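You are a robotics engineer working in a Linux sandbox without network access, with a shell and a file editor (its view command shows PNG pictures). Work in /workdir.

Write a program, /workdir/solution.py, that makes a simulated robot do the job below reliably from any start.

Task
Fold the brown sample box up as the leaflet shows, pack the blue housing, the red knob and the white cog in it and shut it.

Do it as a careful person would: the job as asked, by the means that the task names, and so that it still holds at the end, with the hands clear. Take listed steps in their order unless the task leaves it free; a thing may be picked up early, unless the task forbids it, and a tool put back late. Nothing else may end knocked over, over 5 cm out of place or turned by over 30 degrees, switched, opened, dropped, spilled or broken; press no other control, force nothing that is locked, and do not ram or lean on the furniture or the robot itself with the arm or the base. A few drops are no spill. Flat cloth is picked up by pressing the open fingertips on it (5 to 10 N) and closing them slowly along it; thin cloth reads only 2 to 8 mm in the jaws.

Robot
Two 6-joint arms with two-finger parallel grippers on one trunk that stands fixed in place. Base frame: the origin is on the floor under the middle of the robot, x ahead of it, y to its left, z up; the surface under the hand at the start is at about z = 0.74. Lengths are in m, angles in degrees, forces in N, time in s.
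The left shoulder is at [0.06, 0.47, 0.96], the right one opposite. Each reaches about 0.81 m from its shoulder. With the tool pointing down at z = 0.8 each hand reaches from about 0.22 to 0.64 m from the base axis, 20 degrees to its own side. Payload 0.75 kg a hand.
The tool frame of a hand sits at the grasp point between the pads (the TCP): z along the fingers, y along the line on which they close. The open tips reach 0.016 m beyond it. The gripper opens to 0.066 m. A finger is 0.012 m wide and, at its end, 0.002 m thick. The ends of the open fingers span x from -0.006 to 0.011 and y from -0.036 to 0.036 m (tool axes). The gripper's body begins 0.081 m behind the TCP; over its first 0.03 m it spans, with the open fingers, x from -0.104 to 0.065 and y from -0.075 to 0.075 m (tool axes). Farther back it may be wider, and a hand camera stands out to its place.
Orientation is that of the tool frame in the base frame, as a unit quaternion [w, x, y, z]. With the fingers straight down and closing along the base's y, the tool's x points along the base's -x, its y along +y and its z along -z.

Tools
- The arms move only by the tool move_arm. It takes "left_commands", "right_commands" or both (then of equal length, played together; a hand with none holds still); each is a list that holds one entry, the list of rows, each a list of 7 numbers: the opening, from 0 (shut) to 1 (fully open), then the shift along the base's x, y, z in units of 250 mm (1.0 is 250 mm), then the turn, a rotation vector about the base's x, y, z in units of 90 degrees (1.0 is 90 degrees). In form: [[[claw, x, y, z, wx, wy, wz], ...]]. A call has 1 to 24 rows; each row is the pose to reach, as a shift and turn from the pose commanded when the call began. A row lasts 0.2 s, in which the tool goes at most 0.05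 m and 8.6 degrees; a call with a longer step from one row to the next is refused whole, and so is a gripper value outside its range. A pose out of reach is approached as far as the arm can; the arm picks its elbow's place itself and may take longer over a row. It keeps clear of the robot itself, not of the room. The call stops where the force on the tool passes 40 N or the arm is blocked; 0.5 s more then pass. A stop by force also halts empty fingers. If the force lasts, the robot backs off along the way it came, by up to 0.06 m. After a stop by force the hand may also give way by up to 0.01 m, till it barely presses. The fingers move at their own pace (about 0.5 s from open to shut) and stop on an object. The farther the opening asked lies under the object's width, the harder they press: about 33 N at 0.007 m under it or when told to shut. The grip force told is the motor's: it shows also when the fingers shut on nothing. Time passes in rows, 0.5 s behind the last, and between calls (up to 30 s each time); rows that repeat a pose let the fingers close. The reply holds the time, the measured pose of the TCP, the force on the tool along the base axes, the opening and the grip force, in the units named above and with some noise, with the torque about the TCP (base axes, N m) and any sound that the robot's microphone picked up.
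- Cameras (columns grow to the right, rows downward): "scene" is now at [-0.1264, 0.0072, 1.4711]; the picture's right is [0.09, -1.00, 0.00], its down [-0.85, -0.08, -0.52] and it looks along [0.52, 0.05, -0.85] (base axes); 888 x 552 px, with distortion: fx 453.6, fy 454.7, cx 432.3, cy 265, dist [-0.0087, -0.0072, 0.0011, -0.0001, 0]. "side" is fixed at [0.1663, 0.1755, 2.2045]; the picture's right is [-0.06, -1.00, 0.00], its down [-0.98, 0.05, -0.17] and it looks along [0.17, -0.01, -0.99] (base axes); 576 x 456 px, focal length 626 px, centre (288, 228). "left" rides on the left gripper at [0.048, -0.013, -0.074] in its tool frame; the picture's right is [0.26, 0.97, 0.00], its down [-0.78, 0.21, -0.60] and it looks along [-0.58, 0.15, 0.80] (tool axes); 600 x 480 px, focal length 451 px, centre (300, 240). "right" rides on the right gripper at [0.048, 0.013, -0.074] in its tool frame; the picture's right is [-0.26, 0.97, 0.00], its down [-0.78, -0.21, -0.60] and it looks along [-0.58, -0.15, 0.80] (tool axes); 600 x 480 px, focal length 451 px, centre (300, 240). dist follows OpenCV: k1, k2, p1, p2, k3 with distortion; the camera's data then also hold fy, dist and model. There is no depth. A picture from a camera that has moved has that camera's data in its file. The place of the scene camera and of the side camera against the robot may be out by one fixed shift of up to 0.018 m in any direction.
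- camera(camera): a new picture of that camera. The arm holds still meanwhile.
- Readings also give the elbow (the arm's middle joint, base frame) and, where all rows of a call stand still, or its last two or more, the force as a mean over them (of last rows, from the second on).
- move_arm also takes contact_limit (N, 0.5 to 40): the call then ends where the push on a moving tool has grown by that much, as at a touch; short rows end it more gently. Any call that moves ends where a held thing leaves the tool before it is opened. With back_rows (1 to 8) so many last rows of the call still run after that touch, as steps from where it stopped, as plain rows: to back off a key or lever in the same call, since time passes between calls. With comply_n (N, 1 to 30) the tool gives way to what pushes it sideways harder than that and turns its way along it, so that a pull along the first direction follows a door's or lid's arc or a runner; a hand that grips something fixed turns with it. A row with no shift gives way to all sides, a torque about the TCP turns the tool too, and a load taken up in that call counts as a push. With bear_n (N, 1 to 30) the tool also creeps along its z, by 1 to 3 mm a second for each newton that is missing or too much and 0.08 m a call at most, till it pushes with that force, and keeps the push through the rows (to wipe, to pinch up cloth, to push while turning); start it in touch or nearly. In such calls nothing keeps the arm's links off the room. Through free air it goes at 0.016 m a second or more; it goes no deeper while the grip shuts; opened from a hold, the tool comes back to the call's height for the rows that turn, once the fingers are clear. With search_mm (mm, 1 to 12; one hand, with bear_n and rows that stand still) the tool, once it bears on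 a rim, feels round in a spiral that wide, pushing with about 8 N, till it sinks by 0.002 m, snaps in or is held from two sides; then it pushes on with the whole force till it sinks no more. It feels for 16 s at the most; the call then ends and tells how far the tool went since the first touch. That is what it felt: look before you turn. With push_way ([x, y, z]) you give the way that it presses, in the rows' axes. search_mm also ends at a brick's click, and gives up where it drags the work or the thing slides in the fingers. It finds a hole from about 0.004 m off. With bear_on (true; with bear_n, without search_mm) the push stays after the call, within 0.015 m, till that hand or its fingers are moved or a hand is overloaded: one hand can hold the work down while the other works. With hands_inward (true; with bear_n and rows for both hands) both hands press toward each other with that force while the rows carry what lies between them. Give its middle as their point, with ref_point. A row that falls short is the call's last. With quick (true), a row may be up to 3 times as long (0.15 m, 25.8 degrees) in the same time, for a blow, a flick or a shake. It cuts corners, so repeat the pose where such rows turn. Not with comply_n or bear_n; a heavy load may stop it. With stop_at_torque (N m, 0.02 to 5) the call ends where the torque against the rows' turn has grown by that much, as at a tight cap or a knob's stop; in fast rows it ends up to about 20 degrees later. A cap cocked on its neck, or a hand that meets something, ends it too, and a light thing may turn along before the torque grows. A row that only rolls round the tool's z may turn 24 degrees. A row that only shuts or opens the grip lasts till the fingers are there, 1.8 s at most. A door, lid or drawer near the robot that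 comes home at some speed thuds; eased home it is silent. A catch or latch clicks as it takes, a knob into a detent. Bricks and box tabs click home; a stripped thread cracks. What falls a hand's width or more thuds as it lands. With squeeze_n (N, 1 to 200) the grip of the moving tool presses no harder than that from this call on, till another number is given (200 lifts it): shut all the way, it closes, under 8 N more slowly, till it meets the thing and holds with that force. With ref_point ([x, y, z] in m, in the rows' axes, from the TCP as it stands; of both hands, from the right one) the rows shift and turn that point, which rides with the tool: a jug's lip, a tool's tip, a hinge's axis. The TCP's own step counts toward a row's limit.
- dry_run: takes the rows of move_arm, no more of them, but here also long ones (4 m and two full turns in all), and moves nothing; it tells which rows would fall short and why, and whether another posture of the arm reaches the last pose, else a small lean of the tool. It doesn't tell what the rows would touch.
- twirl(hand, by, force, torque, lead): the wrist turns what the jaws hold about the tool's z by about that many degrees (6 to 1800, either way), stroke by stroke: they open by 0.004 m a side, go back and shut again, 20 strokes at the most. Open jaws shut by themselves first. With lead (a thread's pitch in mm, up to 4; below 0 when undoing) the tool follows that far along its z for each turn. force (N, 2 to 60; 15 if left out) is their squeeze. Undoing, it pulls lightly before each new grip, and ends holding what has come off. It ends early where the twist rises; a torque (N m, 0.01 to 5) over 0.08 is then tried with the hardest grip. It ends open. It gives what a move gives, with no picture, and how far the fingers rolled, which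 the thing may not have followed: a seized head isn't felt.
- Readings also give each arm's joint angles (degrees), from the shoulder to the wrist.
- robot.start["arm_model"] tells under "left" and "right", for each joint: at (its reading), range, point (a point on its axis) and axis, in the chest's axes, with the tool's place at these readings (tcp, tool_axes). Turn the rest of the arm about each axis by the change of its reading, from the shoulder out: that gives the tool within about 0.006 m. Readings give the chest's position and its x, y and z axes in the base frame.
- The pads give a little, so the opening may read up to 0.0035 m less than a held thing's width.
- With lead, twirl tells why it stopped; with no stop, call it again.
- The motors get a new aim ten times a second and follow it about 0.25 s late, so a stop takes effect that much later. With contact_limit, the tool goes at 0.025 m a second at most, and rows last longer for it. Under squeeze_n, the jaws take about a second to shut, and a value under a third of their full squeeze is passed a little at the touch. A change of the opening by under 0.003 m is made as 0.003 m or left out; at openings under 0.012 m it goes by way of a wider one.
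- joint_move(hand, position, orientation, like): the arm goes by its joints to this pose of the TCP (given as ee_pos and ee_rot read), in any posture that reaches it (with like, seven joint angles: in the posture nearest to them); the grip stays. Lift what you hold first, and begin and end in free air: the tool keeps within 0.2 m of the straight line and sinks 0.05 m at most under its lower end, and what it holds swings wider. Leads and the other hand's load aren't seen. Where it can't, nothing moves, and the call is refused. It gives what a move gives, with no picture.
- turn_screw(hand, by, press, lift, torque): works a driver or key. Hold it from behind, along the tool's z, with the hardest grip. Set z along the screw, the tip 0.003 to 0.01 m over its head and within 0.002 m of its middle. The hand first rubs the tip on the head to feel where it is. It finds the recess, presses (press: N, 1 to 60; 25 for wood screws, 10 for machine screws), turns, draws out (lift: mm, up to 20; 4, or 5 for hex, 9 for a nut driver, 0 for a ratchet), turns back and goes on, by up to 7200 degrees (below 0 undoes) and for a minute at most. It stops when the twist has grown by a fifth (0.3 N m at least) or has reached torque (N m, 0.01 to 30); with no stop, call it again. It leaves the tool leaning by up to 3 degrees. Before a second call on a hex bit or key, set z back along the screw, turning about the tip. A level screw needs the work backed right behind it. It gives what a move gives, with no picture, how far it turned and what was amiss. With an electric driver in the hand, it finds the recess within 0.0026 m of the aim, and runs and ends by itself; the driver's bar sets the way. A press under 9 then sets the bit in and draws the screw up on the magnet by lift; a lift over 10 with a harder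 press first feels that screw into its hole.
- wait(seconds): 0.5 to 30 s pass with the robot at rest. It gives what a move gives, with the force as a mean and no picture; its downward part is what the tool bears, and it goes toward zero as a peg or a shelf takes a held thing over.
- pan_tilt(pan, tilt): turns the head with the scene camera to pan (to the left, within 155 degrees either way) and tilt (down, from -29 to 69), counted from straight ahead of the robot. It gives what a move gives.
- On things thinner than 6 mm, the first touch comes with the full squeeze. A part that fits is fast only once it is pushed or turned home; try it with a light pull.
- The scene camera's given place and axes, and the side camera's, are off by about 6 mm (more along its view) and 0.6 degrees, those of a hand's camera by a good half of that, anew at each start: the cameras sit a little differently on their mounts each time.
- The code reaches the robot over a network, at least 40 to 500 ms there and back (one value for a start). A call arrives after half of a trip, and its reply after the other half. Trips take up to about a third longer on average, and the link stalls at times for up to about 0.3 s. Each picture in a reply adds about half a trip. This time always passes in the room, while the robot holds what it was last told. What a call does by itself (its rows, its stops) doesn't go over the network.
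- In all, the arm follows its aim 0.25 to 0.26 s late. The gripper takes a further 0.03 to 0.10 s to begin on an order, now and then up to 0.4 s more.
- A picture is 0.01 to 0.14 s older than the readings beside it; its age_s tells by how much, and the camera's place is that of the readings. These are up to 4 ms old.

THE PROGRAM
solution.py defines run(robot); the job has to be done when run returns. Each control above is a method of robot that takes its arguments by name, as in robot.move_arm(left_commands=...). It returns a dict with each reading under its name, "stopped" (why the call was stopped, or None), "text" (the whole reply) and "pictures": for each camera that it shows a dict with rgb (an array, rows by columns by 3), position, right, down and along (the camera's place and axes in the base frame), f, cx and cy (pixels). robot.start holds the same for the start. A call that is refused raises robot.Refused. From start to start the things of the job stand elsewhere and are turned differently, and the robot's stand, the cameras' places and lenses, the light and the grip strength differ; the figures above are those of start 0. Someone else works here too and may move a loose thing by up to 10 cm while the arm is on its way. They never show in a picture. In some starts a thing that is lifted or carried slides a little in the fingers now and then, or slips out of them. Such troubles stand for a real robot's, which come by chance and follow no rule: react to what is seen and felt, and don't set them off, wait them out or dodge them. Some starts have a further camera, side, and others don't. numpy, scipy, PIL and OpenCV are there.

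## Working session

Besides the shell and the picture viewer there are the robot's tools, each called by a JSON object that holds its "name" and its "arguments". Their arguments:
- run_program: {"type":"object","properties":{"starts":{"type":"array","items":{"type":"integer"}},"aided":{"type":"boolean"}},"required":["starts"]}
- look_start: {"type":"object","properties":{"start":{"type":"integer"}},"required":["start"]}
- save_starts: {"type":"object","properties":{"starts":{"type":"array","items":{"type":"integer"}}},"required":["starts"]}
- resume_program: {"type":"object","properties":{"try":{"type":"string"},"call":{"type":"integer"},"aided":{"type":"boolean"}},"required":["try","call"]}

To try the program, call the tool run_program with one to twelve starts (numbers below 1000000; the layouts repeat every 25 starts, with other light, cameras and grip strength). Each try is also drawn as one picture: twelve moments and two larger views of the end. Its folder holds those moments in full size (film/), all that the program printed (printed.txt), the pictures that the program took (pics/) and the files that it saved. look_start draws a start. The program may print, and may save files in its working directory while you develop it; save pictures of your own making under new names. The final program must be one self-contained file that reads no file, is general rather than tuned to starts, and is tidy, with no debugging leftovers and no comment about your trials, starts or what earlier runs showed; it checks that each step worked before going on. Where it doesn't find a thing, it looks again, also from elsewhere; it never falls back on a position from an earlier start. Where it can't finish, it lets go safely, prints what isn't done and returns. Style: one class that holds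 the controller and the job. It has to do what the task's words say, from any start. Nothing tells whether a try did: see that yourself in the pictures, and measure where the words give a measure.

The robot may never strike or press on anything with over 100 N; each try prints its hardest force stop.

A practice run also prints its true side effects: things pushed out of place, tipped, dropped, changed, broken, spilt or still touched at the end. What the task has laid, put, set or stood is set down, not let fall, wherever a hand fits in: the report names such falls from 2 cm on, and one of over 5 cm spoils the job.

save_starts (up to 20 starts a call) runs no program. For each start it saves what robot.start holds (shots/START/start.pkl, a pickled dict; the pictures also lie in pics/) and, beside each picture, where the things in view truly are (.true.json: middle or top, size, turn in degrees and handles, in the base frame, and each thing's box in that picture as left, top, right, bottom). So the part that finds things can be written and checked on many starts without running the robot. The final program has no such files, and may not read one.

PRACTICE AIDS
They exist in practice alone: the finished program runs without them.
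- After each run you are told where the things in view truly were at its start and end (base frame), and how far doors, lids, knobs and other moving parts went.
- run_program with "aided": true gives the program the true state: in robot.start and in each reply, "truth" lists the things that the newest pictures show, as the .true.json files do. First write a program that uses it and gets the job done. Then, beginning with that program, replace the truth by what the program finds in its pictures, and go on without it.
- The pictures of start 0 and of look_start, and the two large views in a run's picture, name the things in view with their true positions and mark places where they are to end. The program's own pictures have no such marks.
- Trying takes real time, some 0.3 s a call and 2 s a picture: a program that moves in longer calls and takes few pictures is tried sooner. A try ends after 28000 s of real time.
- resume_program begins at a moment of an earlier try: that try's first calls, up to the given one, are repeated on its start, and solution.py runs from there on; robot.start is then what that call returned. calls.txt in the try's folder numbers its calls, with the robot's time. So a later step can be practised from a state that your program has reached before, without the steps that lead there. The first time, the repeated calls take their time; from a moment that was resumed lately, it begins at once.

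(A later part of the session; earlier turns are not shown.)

```bash
cd /workdir && ls && wc src/*.py && cat src/a_head.py src/c_motion.py
```

```text
build.py
dev
last.sh
pics
runs
shots
solution.py
src
src_v2_pinch
src_v3_shut
src_v4
src_v5
src_v6
src_v7
src_v8
start0
v
  302  1919 12828 src/a_head.py
  316  2270 16651 src/b_image.py
  221  1389 11892 src/c_motion.py
  161   886  8076 src/d_see.py
   88   437  5734 src/dev.py
  613  4269 33963 src/e_skill.py
  204  1071  9830 src/f_job.py
 1905 12241 98974 total
"""Folds the sample box, packs the housing, the knob and the cog, and shuts the lid."""
import re
from functools import partial
from itertools import product
from types import SimpleNamespace

import cv2
import numpy as np
from scipy.ndimage import map_coordinates
from scipy.spatial.transform import Rotation

HANDS = ('left', 'right')
OTHER = {'left': 'right', 'right': 'left'}
RAD, MM = np.pi / 180, 0.001
UP, NONE = np.array([0, 0, 1.0]), np.zeros(3)
TABLE = 0.74
CARD = 0.003
OPEN = 0.066
TIP = 0.016
DECK = (0.17, 0.83)
STATIONS = {'flat': (0.38, -0.04, 0.11), 'near side': (0.41, -0.04, 0.165), 'far side': (0.355, -0.04, 0.11),
            'front': (0.369, 0, 0.11), 'wings': (0.402, -0.14, 0.148), 'lid': (0.38, -0.03, 0.11)}


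def discs(*levels):
    """Points round a turned part, from (diameter, height over its middle) in mm."""
    angles = np.arange(16) * np.pi / 8
    return np.array([(d / 2 * np.cos(a), d / 2 * np.sin(a), z) for d, z in levels for a in angles]) * MM


ITEMS = {'housing': SimpleNamespace(width=0.044, radius=0.04, grip=0.004, place=(0, 32),
                                    shape=np.array(list(product((-33, 33), (-22, 22), (-10, 10)))) * MM),
         'knob': SimpleNamespace(width=0.032, radius=0.021, grip=0.007, place=(42, -27),
                                 shape=discs((40, -10), (40, -6), (30, 10))),
         'cog': SimpleNamespace(width=0.041, radius=0.021, grip=0.002, place=(-42, -27),
                                shape=discs((41, -10), (41, 0), (16, 10)))}


# ---------------------------------------------------------------- geometry

def unit(v):
    return np.asarray(v, float) / np.linalg.norm(v)


def wrap(a):
    return (a + np.pi) % (2 * np.pi) - np.pi


def rot(v):
    return cv2.Rodrigues(np.asarray(v, float))[0]


def rotvec(R):
    return Rotation.from_matrix(R).as_rotvec()


def rot_z(a):
    c, s = np.cos(a), np.sin(a)
    return np.array([[c, -s, 0], [s, c, 0], [0, 0, 1]])


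def rot_y(a):
    c, s = np.cos(a), np.sin(a)
    return np.array([[c, 0, s], [0, 1, 0], [-s, 0, c]])


def frame(z, y):
    """Tool axes with the fingers along z, closing as nearly along y as can be."""
    z = unit(z)
    y = unit(y - z * (y @ z))
    return np.column_stack([np.cross(y, z), y, z])


def aim(heading, lean, roll=0):
    """Tool axes that point down, leaning towards a heading (all in degrees)."""
    return rot_z(heading * RAD) @ rot_y(np.pi - lean * RAD) @ rot_z(roll * RAD)


def across(out, axis, side, lean, tilt):
    """Tool axes with the jaws across a crease, leaning along it and tilted about it."""
    return rot(axis * tilt * RAD) @ frame(axis * np.tan(lean * RAD) - UP, out * side)


def tip_at(point, R, y=0.0):
    """The TCP that puts the lowest corner of the fingertip at tool y on a point."""
    x = np.interp(R[2, 0], [-0.05, 0.05], [0.0063, -0.0042])
    return point - R @ np.array([x, y, TIP])


def between(stages, parts):
    stages = np.array(stages, float)
    return [a + (b - a) * i / parts for a, b in zip(stages, stages[1:]) for i in range(parts)] + [stages[-1]]


def over(x):
    return np.maximum(x, 0) ** 2


# ---------------------------------------------------------------- the arms

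UPPER, FORE, HAND, BEND = 0.30594, 0.3, 0.2, np.arctan2(0.06, 0.3)
STIFFNESS = np.array([80, 265, 250, 72, 140, 10.4])
MOST_GIVE = 0.068
STICTION = np.array([0.07, 0.32, 0.22, 0.17, 0.22, 0.18]) * RAD
DRAG = np.array([0, 0.78, 0.81, 0, 0, 0]) * RAD
OFFSET = np.array([0.6, 0.85, 0.85, 1.8, 1.7, 2.9]) * RAD
PLAY = np.array([0.22, 0.18, 0.18, 0.7, 0.38, 1.1]) * RAD
SAG = np.array([0, 1.64, 1.78, 8.3, 4.7, 0]) * RAD
BODY = np.array([(x, y, -92, 14) for x in (-13, 13) for y in range(-63, 64, 21)]
                + [(54, 13, -80, 13), (45, 5, -100, 21), (-85, 0, -120, 32), (-45, 0, -115, 20)]
                + [(0, 0, -130, 30), (0, 0, -165, 30), (0, 0, -200, 36)]) * MM
FINGER = np.array([(1, 2, 9, 6), (2, 5, -5, 8), (3, 9, -25, 12), (6, 12, -48, 15), (14, 13, -68, 20)]) * MM


def forward(arm, q, jacobian=False):
    H = rot_z(q[0])
    F = H @ rot_y(q[1] + q[2])
    G = F @ rot_z(q[3])
    R = G @ rot_y(q[4]) @ rot_z(q[5])
    elbow = arm.shoulder + UPPER * H @ rot_y(q[1] + BEND)[:, 2]
    wrist = elbow + FORE * F[:, 2]
    p = wrist + HAND * R[:, 2]
    if not jacobian:
        return p, R
    axes = np.array([UP, H[:, 1], H[:, 1], F[:, 2], G[:, 1], R[:, 2]])
    points = np.array([arm.shoulder, arm.shoulder, elbow, wrist, wrist, wrist])
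    return np.vstack([np.cross(axes, p - points).T, axes.T])


def inverse(arm, p, R):
    w = p - HAND * R[:, 2] - arm.shoulder
    span = min(np.linalg.norm(w), UPPER + FORE - 1e-4)
    b = np.arccos((span ** 2 - UPPER ** 2 - FORE ** 2) / (2 * UPPER * FORE))
    q0 = np.arctan2(w[1], w[0])
    q1 = np.arctan2(np.hypot(*w[:2]), w[2]) - np.arctan2(FORE * np.sin(b), UPPER + FORE * np.cos(b)) - BEND
    M = (rot_z(q0) @ rot_y(q1 + b + BEND)).T @ R
    return np.array([q0, q1, b + BEND, np.arctan2(M[1, 2], M[0, 2]), np.arccos(np.clip(M[2, 2], -1, 1)),
                     np.arctan2(M[2, 1], -M[2, 0])])


def yielding(arm, q, push):
    """How far the joints give under a push at the hand's point of contact."""
    jacobian, R = forward(arm, q, True), forward(arm, q)[1]
    give = jacobian.T @ np.r_[push, np.cross(R @ arm.at, push)] / STIFFNESS
    return give / max(np.linalg.norm(jacobian[:3] @ give) / MOST_GIVE, 1)


def strain(arm, p, R):
    """How awkward a pose is for an arm: under 1 is comfortable, over 3 is out of the question."""
    q = inverse(arm, p, R) / RAD
    span = np.linalg.norm(p - HAND * R[:, 2] - arm.shoulder)
    excess = [(span - 0.53) / 0.035, (0.24 - span) / 0.04, (q[1] - 52) / 9, (abs(q[3]) - 110) / 30,
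              (32 - q[4]) / 10, (q[4] - 108) / 9, (abs(q[5]) - 135) / 20, (abs(q[5]) - 158) / 4]
    return over(np.array(excess)).sum() + abs(q[5]) / 900


def hand_balls(arm, p, R, width):
    """Balls (x, y, z, radius) that cover a hand and its forearm; the first four are its fingertips."""
    fingers = np.stack([FINGER + [0, width / 2, 0, 0]] * 2, 1) * [[1, 1, 1, 1], [1, -1, 1, 1]]
    balls = np.vstack([fingers.reshape(-1, 4), BODY * [1, arm.sign, 1, 1]])
    balls[:, :3] = balls[:, :3] @ R.T + p
    q = inverse(arm, p, R)
    back = -(rot_z(q[0]) @ rot_y(q[1] + q[2]))[:, 2]
    wrist = p - HAND * R[:, 2]
    return np.vstack([balls, [[*(wrist + back * d), r] for d, r in ((.05, .04), (.1, .04), (.16, .03), (.22, .03))]])


def ball_gap(a, b):
    if not len(b):
        return np.full(len(a), 1.0)
    return (np.linalg.norm(a[:, None, :3] - b[None, :, :3], axis=2) - a[:, None, 3] - b[None, :, 3]).min(1)


# ---------------------------------------------------------------- the blank

def rectangle(u0, u1, v0, v1):
    return [(u0, v0), (u1, v0), (u1, v1), (u0, v1)]


def blank_panels():
    """name: (parent, outline, a point of the crease, its axis), flat, in mm; v runs towards the lid."""
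    panels = {
        'base': (None, rectangle(-91.5, 91.5, -81.6, 81.6), None, None),
        'front wall': ('base', rectangle(-91.5, 91.5, -134.8, -81.6), (0, -81.6), (-1, 0)),
        'wall top': ('front wall', rectangle(-89, 89, -141.6, -134.8), (0, -134.8), (-1, 0)),
        'inner wall': ('wall top', [(85.5, -191), (88.5, -141.6), (-88.5, -141.6), (-85.5, -191)], (0, -141.6), (-1, 0)),
        'back wall': ('base', rectangle(-90, 90, 81.6, 134.5), (0, 81.6), (1, 0)),
        'lid': ('back wall', rectangle(-87, 87, 134.5, 287.5), (0, 134.5), (1, 0)),
        'lid flap': ('lid', [(82, 287.5), (70, 331), (-70, 331), (-82, 287.5)], (0, 287.5), (1, 0))}
    ear = [(93, 78.2), (143, 78.2), (143, 118), (133, 137), (93, 137)]
    wing = [(87, 139), (98, 143), (110, 153), (122, 170), (132, 189), (132, 262), (87, 279)]
    for name, s in (('left ', -1), ('right ', 1)):
        def mirrored(outline, t=1):
            return [(u * s, v * t) for u, v in outline][::s * t]
        panels[name + 'side'] = ('base', mirrored(rectangle(91.5, 144.5, -78.2, 78.2)), (91.5 * s, 0), (0, -s))
        panels[name + 'front ear'] = (name + 'side', mirrored(ear, -1), (0, -78.2), (-1, 0))
        panels[name + 'back ear'] = (name + 'side', mirrored(ear), (0, 78.2), (1, 0))
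        panels[name + 'lid wing'] = ('lid', mirrored(wing), (87 * s, 0), (0, -s))
    return panels


def edge_lines(outline):
    """Outward normals and offsets of a convex outline, padded to seven."""
    d = np.roll(outline, -1, 0) - outline
    normals = np.c_[d[:, 1], -d[:, 0]] / np.linalg.norm(d, axis=1)[:, None]
    return np.resize(np.c_[normals, (outline * normals).sum(1)], (7, 3))


PANELS = blank_panels()
NAMES = list(PANELS)
INDEX = {name: i for i, name in enumerate(NAMES)}
OUTLINES = [np.array(PANELS[name][1]) * MM for name in NAMES]
LINES = np.array([edge_lines(outline) for outline in OUTLINES])
FRONT = ('front wall', 'wall top', 'inner wall')
SIDES, WINGS = ('left side', 'right side'), ('left lid wing', 'right lid wing')
EARS = ('left front ear', 'right front ear', 'left back ear', 'right back ear')
LOCKED = dict(zip(FRONT + SIDES + EARS[:2], (90, 82, 98, 89.5, 89.5, 90, 90)))
SIDE = SimpleNamespace(length=53, spots=(0, -20, 20, -40, 40, -60, 60), hold=('base', range(-50, 51, 20), range(-60, 61, 20)))
WING = SimpleNamespace(length=45, spots=(230, 245, 215, 200), hold=('lid', range(-40, 41, 16), range(150, 271, 20)))
FLAPS = {'left side': SIDE, 'right side': SIDE, 'left lid wing': WING, 'right lid wing': WING,
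         'inner wall': SimpleNamespace(length=49.4, spots=(0, 15, -15), hold=('base', (-15, 0, 15), (-20, 10, 35, 55))),
         'lid flap': SimpleNamespace(length=43.5, spots=(0, 25, -25, 45, -45),
                                     hold=('lid', (-38, -20, 0, 20, 38), (150, 170, 190, 210)))}
MIDDLE, GYRATION, PLANE = 0.061j, 0.165, np.array([1, 1j, 0])
POSE, ANGLES, SHAPE = slice(0, 3), slice(3, 17), slice(0, 17)
JOINTS = {'left': slice(17, 29), 'right': slice(29, 41)}
HEAD = slice(41, 47)


def offsets(x, hand):
    """How far an arm's joints are from their readings: a steady part, and the play as it lies now."""
    return x[JOINTS[hand]].reshape(2, 6).sum(0)


def slot(name):
    """Where the state holds the angle of a panel's crease."""
    return 2 + INDEX[name]


def bent(x, angles):
    """A copy of the state with some creases at other angles (degrees)."""
    x = x.copy()
    for name, angle in angles.items():
        x[slot(name)] = angle * RAD
    return x


def set_angle(peak):
    """The angle to which a crease springs back from a fold (degrees)."""
    return max(0.65 * (min(peak, 150) - 12), 0)


def panel_frames(x):
    """For each panel the turn and the shift that take its flat coordinates to the base frame."""
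    turns, shifts = [rot_z(x[2])], [np.array([x[0], x[1], TABLE + CARD / 2])]
    for name in NAMES[1:]:
        parent, _, point, axis = PANELS[name]
        R, t = turns[INDEX[parent]], shifts[INDEX[parent]]
        fold, c = rot(np.array([*axis, 0]) * x[slot(name)]), np.array([*point, 0]) * MM
        turns.append(R @ fold)
        shifts.append(t + R @ (c - fold @ c))
    return np.array(turns), np.array(shifts)


def on_panel(x, name, u, v, z=0.0):
    """Where a point of a panel (flat coordinates, mm) is."""
    turns, shifts = panel_frames(x)
    return turns[INDEX[name]] @ np.array([u, v, z]) * MM + shifts[INDEX[name]]


def crease(x, name, along):
    """A point of a panel's crease, the way from there to its edge, its outer normal and the crease's axis."""
    _, _, point, axis = PANELS[name]
    turns, shifts = panel_frames(x)
    R, axis = turns[INDEX[name]], np.array([*axis, 0.0])
    c = (np.array([*point, 0]) + np.abs(axis) * along) * MM
    return R @ c + shifts[INDEX[name]], R @ np.cross(UP, axis), -R[:, 2], R @ axis


def placed(pose, point):
    """Where points of the flat blank lie on the table; both are complex numbers."""
    return pose[..., 0] + 1j * pose[..., 1] + point * np.exp(1j * pose[..., 2])


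def pushed(pose, point, way, length):
    """The pose of the flat blank after a finger has shifted a point of it so far by pushing one way."""
    lever = point - MIDDLE
    spin = (np.conj(lever) * way).imag / GYRATION ** 2
    time = length / np.abs(way + 1j * spin * lever)
    centre = placed(pose, MIDDLE * (1 - np.exp(1j * spin * time)) + way * time * np.exp(0.5j * spin * time))
    return np.stack([centre.real, centre.imag, pose[..., 2] + spin * time], -1)


def flat_depth(xy):
    """How far points (panels x points x 2) lie outside each panel's outline."""
    return (np.einsum('pnk,pek->pne', xy, LINES[:, :, :2]) - LINES[:, None, :, 2]).max(2)


def card_gap(frames, balls):
    local = np.einsum('pnj,pjk->pnk', balls[None, :, :3] - frames[1][:, None], frames[0])
    distance = np.hypot(np.maximum(flat_depth(local[..., :2]), 0), local[..., 2])
    return distance.min(0) - CARD / 2 - balls[:, 3]


# ---------------------------------------------------------------- the job

class BoxPacker:
    """Drives both arms, keeps an estimate of the box and of the arms' errors, and does the job."""

    def __init__(self, robot):
        self.robot = robot
        self.arms = {hand: SimpleNamespace(sign=sign, shoulder=np.array([0.06, -0.47 * sign, 0.96]), bias=np.zeros(6),
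                                           way=np.zeros(6), push=NONE, at=NONE, parked=False, lost=True)
                     for hand, sign in zip(HANDS, (-1, 1))}
        self.x = np.r_[0.4, np.zeros(HEAD.stop - 1)]
        self.spread = np.diag(np.r_[[1e-4] * SHAPE.stop, OFFSET, PLAY, OFFSET, PLAY, 0.012, 0.012, 0.014, [0.01] * 3] ** 2)
        self.items, self.expected, self.held, self.stowed = {}, {}, None, set()
        self.prised, self.swept = dict.fromkeys(FLAPS, 0), dict.fromkeys(FLAPS, 0)
        self.leaflet = np.array([0.55, 0, TABLE]), np.array([-1.0, 0, 0]), 0.6
        self.table = SimpleNamespace(front=0.26, right=-0.6, left=0.6)
        self.located, self.prepared, self.clicked, self.nudges, self.troubles = False, False, False, 0, 0
        self.read(robot.start)
        for hand, arm in self.arms.items():
            picture = robot.start['pictures'].get(hand) or self.picture(hand)
            p, R = arm.read
            arm.mount = ((np.array(picture['position']) - p) @ R, R.T @ camera_axes(picture))
            arm.opening = min(arm.width, OPEN)
            self.adopt(hand)

    # ------------------------------------------------------------ moving

    def read(self, reply):
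        for hand, arm in self.arms.items():
            w, *xyz = reply[hand + '_ee_rot']
            arm.read = np.array(reply[hand + '_ee_pos']), Rotation.from_quat([*xyz, w]).as_matrix()
            arm.q = inverse(arm, *arm.read)
            arm.width = reply[hand + '_gripper_width']
            arm.force = np.array(reply[hand + '_force'])
        self.clicked |= bool(re.search(r'heard:.*click', reply.get('text', '')))
        return reply

    def picture(self, camera):
        picture = dict(self.robot.camera(camera=camera)['pictures'][camera], camera=camera)
        return picture if camera in HANDS else dict(picture, rgb=balanced(picture['rgb']))

    def pose(self, hand):
        """Where the tool truly is, as far as is known."""
        arm = self.arms[hand]
        return forward(arm, arm.q + offsets(self.x, hand))

    def adopt(self, hand):
        """Takes the measured pose as the commanded one, as the robot does after a stop."""
        arm = self.arms[hand]
        arm.sent, arm.aim, arm.push, arm.lost = arm.read, arm.q.copy(), NONE, True
        arm.p, arm.R = self.pose(hand)

    def command(self, hand, p, R, push):
        """The pose to send so that the soft arm, with its friction and sag, gets to p, R and pushes so."""
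        arm = self.arms[hand]
        q = inverse(arm, p, R) - offsets(self.x, hand)
        arm.way = np.clip(arm.way + (q - arm.aim) / (0.1 * RAD), -1, 1)
        arm.aim = q
        upper, fore = UPPER * np.sin(q[1] + BEND), FORE * np.sin(q[1] + q[2])
        load = np.array([0, 2 * upper + fore, fore, 0, 0, 0]) + 0.06 * forward(arm, q, True)[3:].T @ np.cross(UP, R[:, 2])
        friction = (STICTION + DRAG * np.abs(load)) * arm.way
        return forward(arm, q + arm.bias + friction - SAG * load + yielding(arm, q, push))

    def move(self, hand, waypoints, step=0.035, turn=7, hold=0, loose=True, **options):
        """Runs a hand through waypoints (TCP, axes, opening, push); what is None or left out stays as it is."""
        arm = self.arms[hand]
        arm.parked = False
        rows = [(*arm.sent, arm.opening)]
        for waypoint in waypoints:
            p0, R0, w0, f0 = start = arm.p, arm.R, arm.opening, arm.push
            p1, R1, w1, f1 = [old if new is None else new for old, new in zip(start, (*waypoint, None, None, None))]
            swing = rotvec(R1 @ R0.T)
            count = int(max(np.linalg.norm(p1 - p0) / step, np.linalg.norm(swing) / RAD / turn) - 1e-6) + 1
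            for t in np.arange(1, count + 1) / count:
                p, R = self.command(hand, p0 + (p1 - p0) * t, rot(swing * t) @ R0, f0 + (f1 - f0) * t)
                last_p, last_R, _ = rows[-1]
                change = rotvec(R @ last_R.T)
                parts = int(max(np.linalg.norm(p - last_p) / 0.049, np.linalg.norm(change) / RAD / 8.5)) + 1
                rows += [(last_p + (p - last_p) * s, rot(change * s) @ last_R, w0 + (w1 - w0) * t)
                         for s in np.arange(1, parts + 1) / parts]
            arm.p, arm.R, arm.opening, arm.push = p1, R1, w1, f1
        rows = rows[1:] + [rows[-1]] * hold
        while rows:
            part, rows = rows[:24], rows[24:]
            commands = [[float(np.clip(w / OPEN, 0, 1)), *((p - arm.sent[0]) / 0.25).tolist(),
                         *(rotvec(R @ arm.sent[1].T) / (np.pi / 2)).tolist()] for p, R, w in part]
            reply = self.read(self.robot.move_arm(**{hand + '_commands': [commands]}, **options))
            arm.sent, stop = part[-1][:2], reply['stopped'] or ''
            if loose and 'left the tool' in stop:
                row = re.search(r'row (\d+)', stop)
                done = int(np.clip(int(row[1]), 1, len(part))) if row else len(part)
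                arm.sent, rows = part[done - 1][:2], part[done:] + rows
                for each in OTHER[hand], hand:
                    self.anchor(each)
            elif stop:
                for each in HANDS:
                    self.adopt(each)
                arm.opening = arm.width
                raise RuntimeError(f'the {hand} hand was {stop}')
            elif short := re.search(r'out of reach.*?: (.*?) \((.*)', reply['text']):
                self.note('SHORT ' + short[0][42:])
                if str(len(part)) in re.findall(r'\d+', short[1]):
                    self.adopt(hand)
                    self.anchor(hand)
                    raise RuntimeError(f'the {hand} hand fell short ({short[2]}')

    def go(self, hand, p=None, R=None, opening=None, push=None, **options):
        self.move(hand, [(p, R, opening, push)], **options)

    def rise(self, hand, height, **options):
        self.go(hand, self.arms[hand].p + UP * height, push=NONE, **options)

    def settle(self, hand):
        """Learns what is left of the arm's resting error in free air and takes it out."""
        arm = self.arms[hand]
        for _ in range(2):
            if np.linalg.norm(self.pose(hand)[0] - arm.p) < MM:
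                break
            error = arm.aim - arm.q
            off = np.abs(error) > 0.08 * RAD
            arm.bias += error * off * (np.abs(arm.way) > 0.99)
            arm.way[off] = np.sign(error[off])
            self.go(hand, hold=1)

    def anchor(self, hand):
        """Sends the commanded pose as an absolute one, since a stop makes the robot forget it."""
        arm = self.arms[hand]
        p, R = arm.sent
        x, y, z, w = Rotation.from_matrix(R).as_quat()
        q = inverse(arm, p, R) / RAD * [arm.sign, 1, 1, arm.sign, 1, arm.sign]
        self.read(self.robot.joint_move(hand=hand, position=p.tolist(), orientation=[w, x, y, z],
                                        like=[q[0], q[1], 0, *q[2:]]))
        arm.lost = False

    def feel_floor(self, hand, p):
        """Lowers a hand with a light push till it rests on something, and tells how much higher than p that is."""
        for height in 0.012, 0.006, 0, -0.005, -0.01:
            self.go(hand, p + UP * height, push=-UP * 6, step=0.006, hold=1)
            floor = self.pose(hand)[0][2] - p[2]
            if floor - height > (0.001 if height > 0 else -0.0035):
                break
        self.note(f'floor {floor * 1e3:.1f} at {height * 1e3:.0f} {hand}')
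        return floor

    def touch_down(self, hand, p, R):
        self.go(hand, p + UP * 0.012, R, step=0.02, hold=1)
        self.settle(hand)
        return self.feel_floor(hand, p)

    # ------------------------------------------------------------ choosing poses

    def balls(self, hand, keys=None):
        """The room a hand takes up now, or over some key poses."""
        arm = self.arms[hand]
        return np.vstack([hand_balls(arm, *key[:3]) for key in keys or [(arm.p, arm.R, arm.opening)]])

    def room(self, balls, others=()):
        """The free room round each ball: to the table, the deck, the leaflet, what stands aside, items and other balls."""
        centre, radius = balls[:, :3], balls[:, 3]
        deck = np.linalg.norm(np.maximum(centre[:, ::2] - DECK, 0), axis=1) - 0.02
        foot, facing, half = self.leaflet
        leaflet = np.hypot(np.maximum((centre - foot) @ (facing + 0.35 * UP) / 1.06, 0),
                           np.maximum(np.abs((centre - foot) @ np.cross(UP, facing)) - half, 0))
        aside = np.minimum(centre[:, 1] - self.table.right, self.table.left - centre[:, 1]) + 0.04
        aside = np.hypot(np.maximum(aside, 0), np.maximum(centre[:, 2] - 0.95, 0))
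        items = np.array([[*item.centre, item.radius] for item in self.items.values()])
        return np.minimum.reduce([centre[:, 2] - TABLE - 1.2 * radius, deck - radius, leaflet - radius, aside - radius,
                                  ball_gap(balls, items), ball_gap(balls, others) - 0.012])

    def clearance(self, balls, others=()):
        return min(self.room(balls, others).min(), card_gap(panel_frames(self.x), balls).min())

    def choose(self, keys, dislike, others=(), touching=0.016, limit=np.inf, **choices):
        """The best mix of choices, by its dislike and by reach and clearance at its key poses."""
        options = [SimpleNamespace(**dict(zip(choices, mix))) for mix in product(*choices.values())]
        best, least = None, limit
        for option in sorted(options, key=dislike):
            arm, worst = self.arms[option.hand], 0
            if dislike(option) >= least:
                break
            for p, R, width, x in keys(option):
                balls = hand_balls(arm, p, R, width)[4:]
                card = card_gap(panel_frames(x), balls)
                gaps = np.array([self.room(balls, others).min(), card[6:].min(), card[:6].min() + touching])
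                worst = max(worst, strain(arm, p, R) + over((0.012 + 0.004 * self.troubles - gaps) / 0.009).sum())
                if dislike(option) + worst >= least:
                    break
            else:
                best, least = option, dislike(option) + worst
                best.cost = least
        return best

    def travel(self, hand, p, R, opening):
        """Takes a free hand to a pose by its joints, over whatever is in the way."""
        arm, others = self.arms[hand], self.balls(OTHER[hand])
        routes = []
        for leave, arrive in sorted(product((0, 0.04, 0.09, 0.15, 0.22), repeat=2), key=sum):
            q0, q1 = inverse(arm, arm.p + UP * leave, arm.R), inverse(arm, p + UP * arrive, R)
            count = int((np.abs(q1 - q0) / RAD / [4, 5, 6, 8, 8, 8]).max()) + 1
            route = [(*forward(arm, q0 + (q1 - q0) * t), arm.opening + (opening - arm.opening) * t)
                     for t in np.linspace(0, 1, count + 1)]
            gap = min(self.clearance(hand_balls(arm, *key), others) for key in route)
            routes.append((gap, route))
            if gap > 0.02:
                break
        route = max(routes, key=lambda entry: entry[0])[1]
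        self.move(hand, [(*key, NONE) for key in route] + [(p, R)], step=0.045, turn=8.4, hold=1, squeeze_n=200)
        if arm.lost:
            self.anchor(hand)

    def park(self, hand):
        arm = self.arms[hand]
        if not arm.parked:
            self.travel(hand, np.array([0.31, -0.45 * arm.sign, 0.99]), aim(5 * arm.sign, 0), arm.opening)
            arm.parked = True

    def heading(self, hand, p):
        d = p - self.arms[hand].shoulder
        return np.arctan2(d[1], d[0]) / RAD
```

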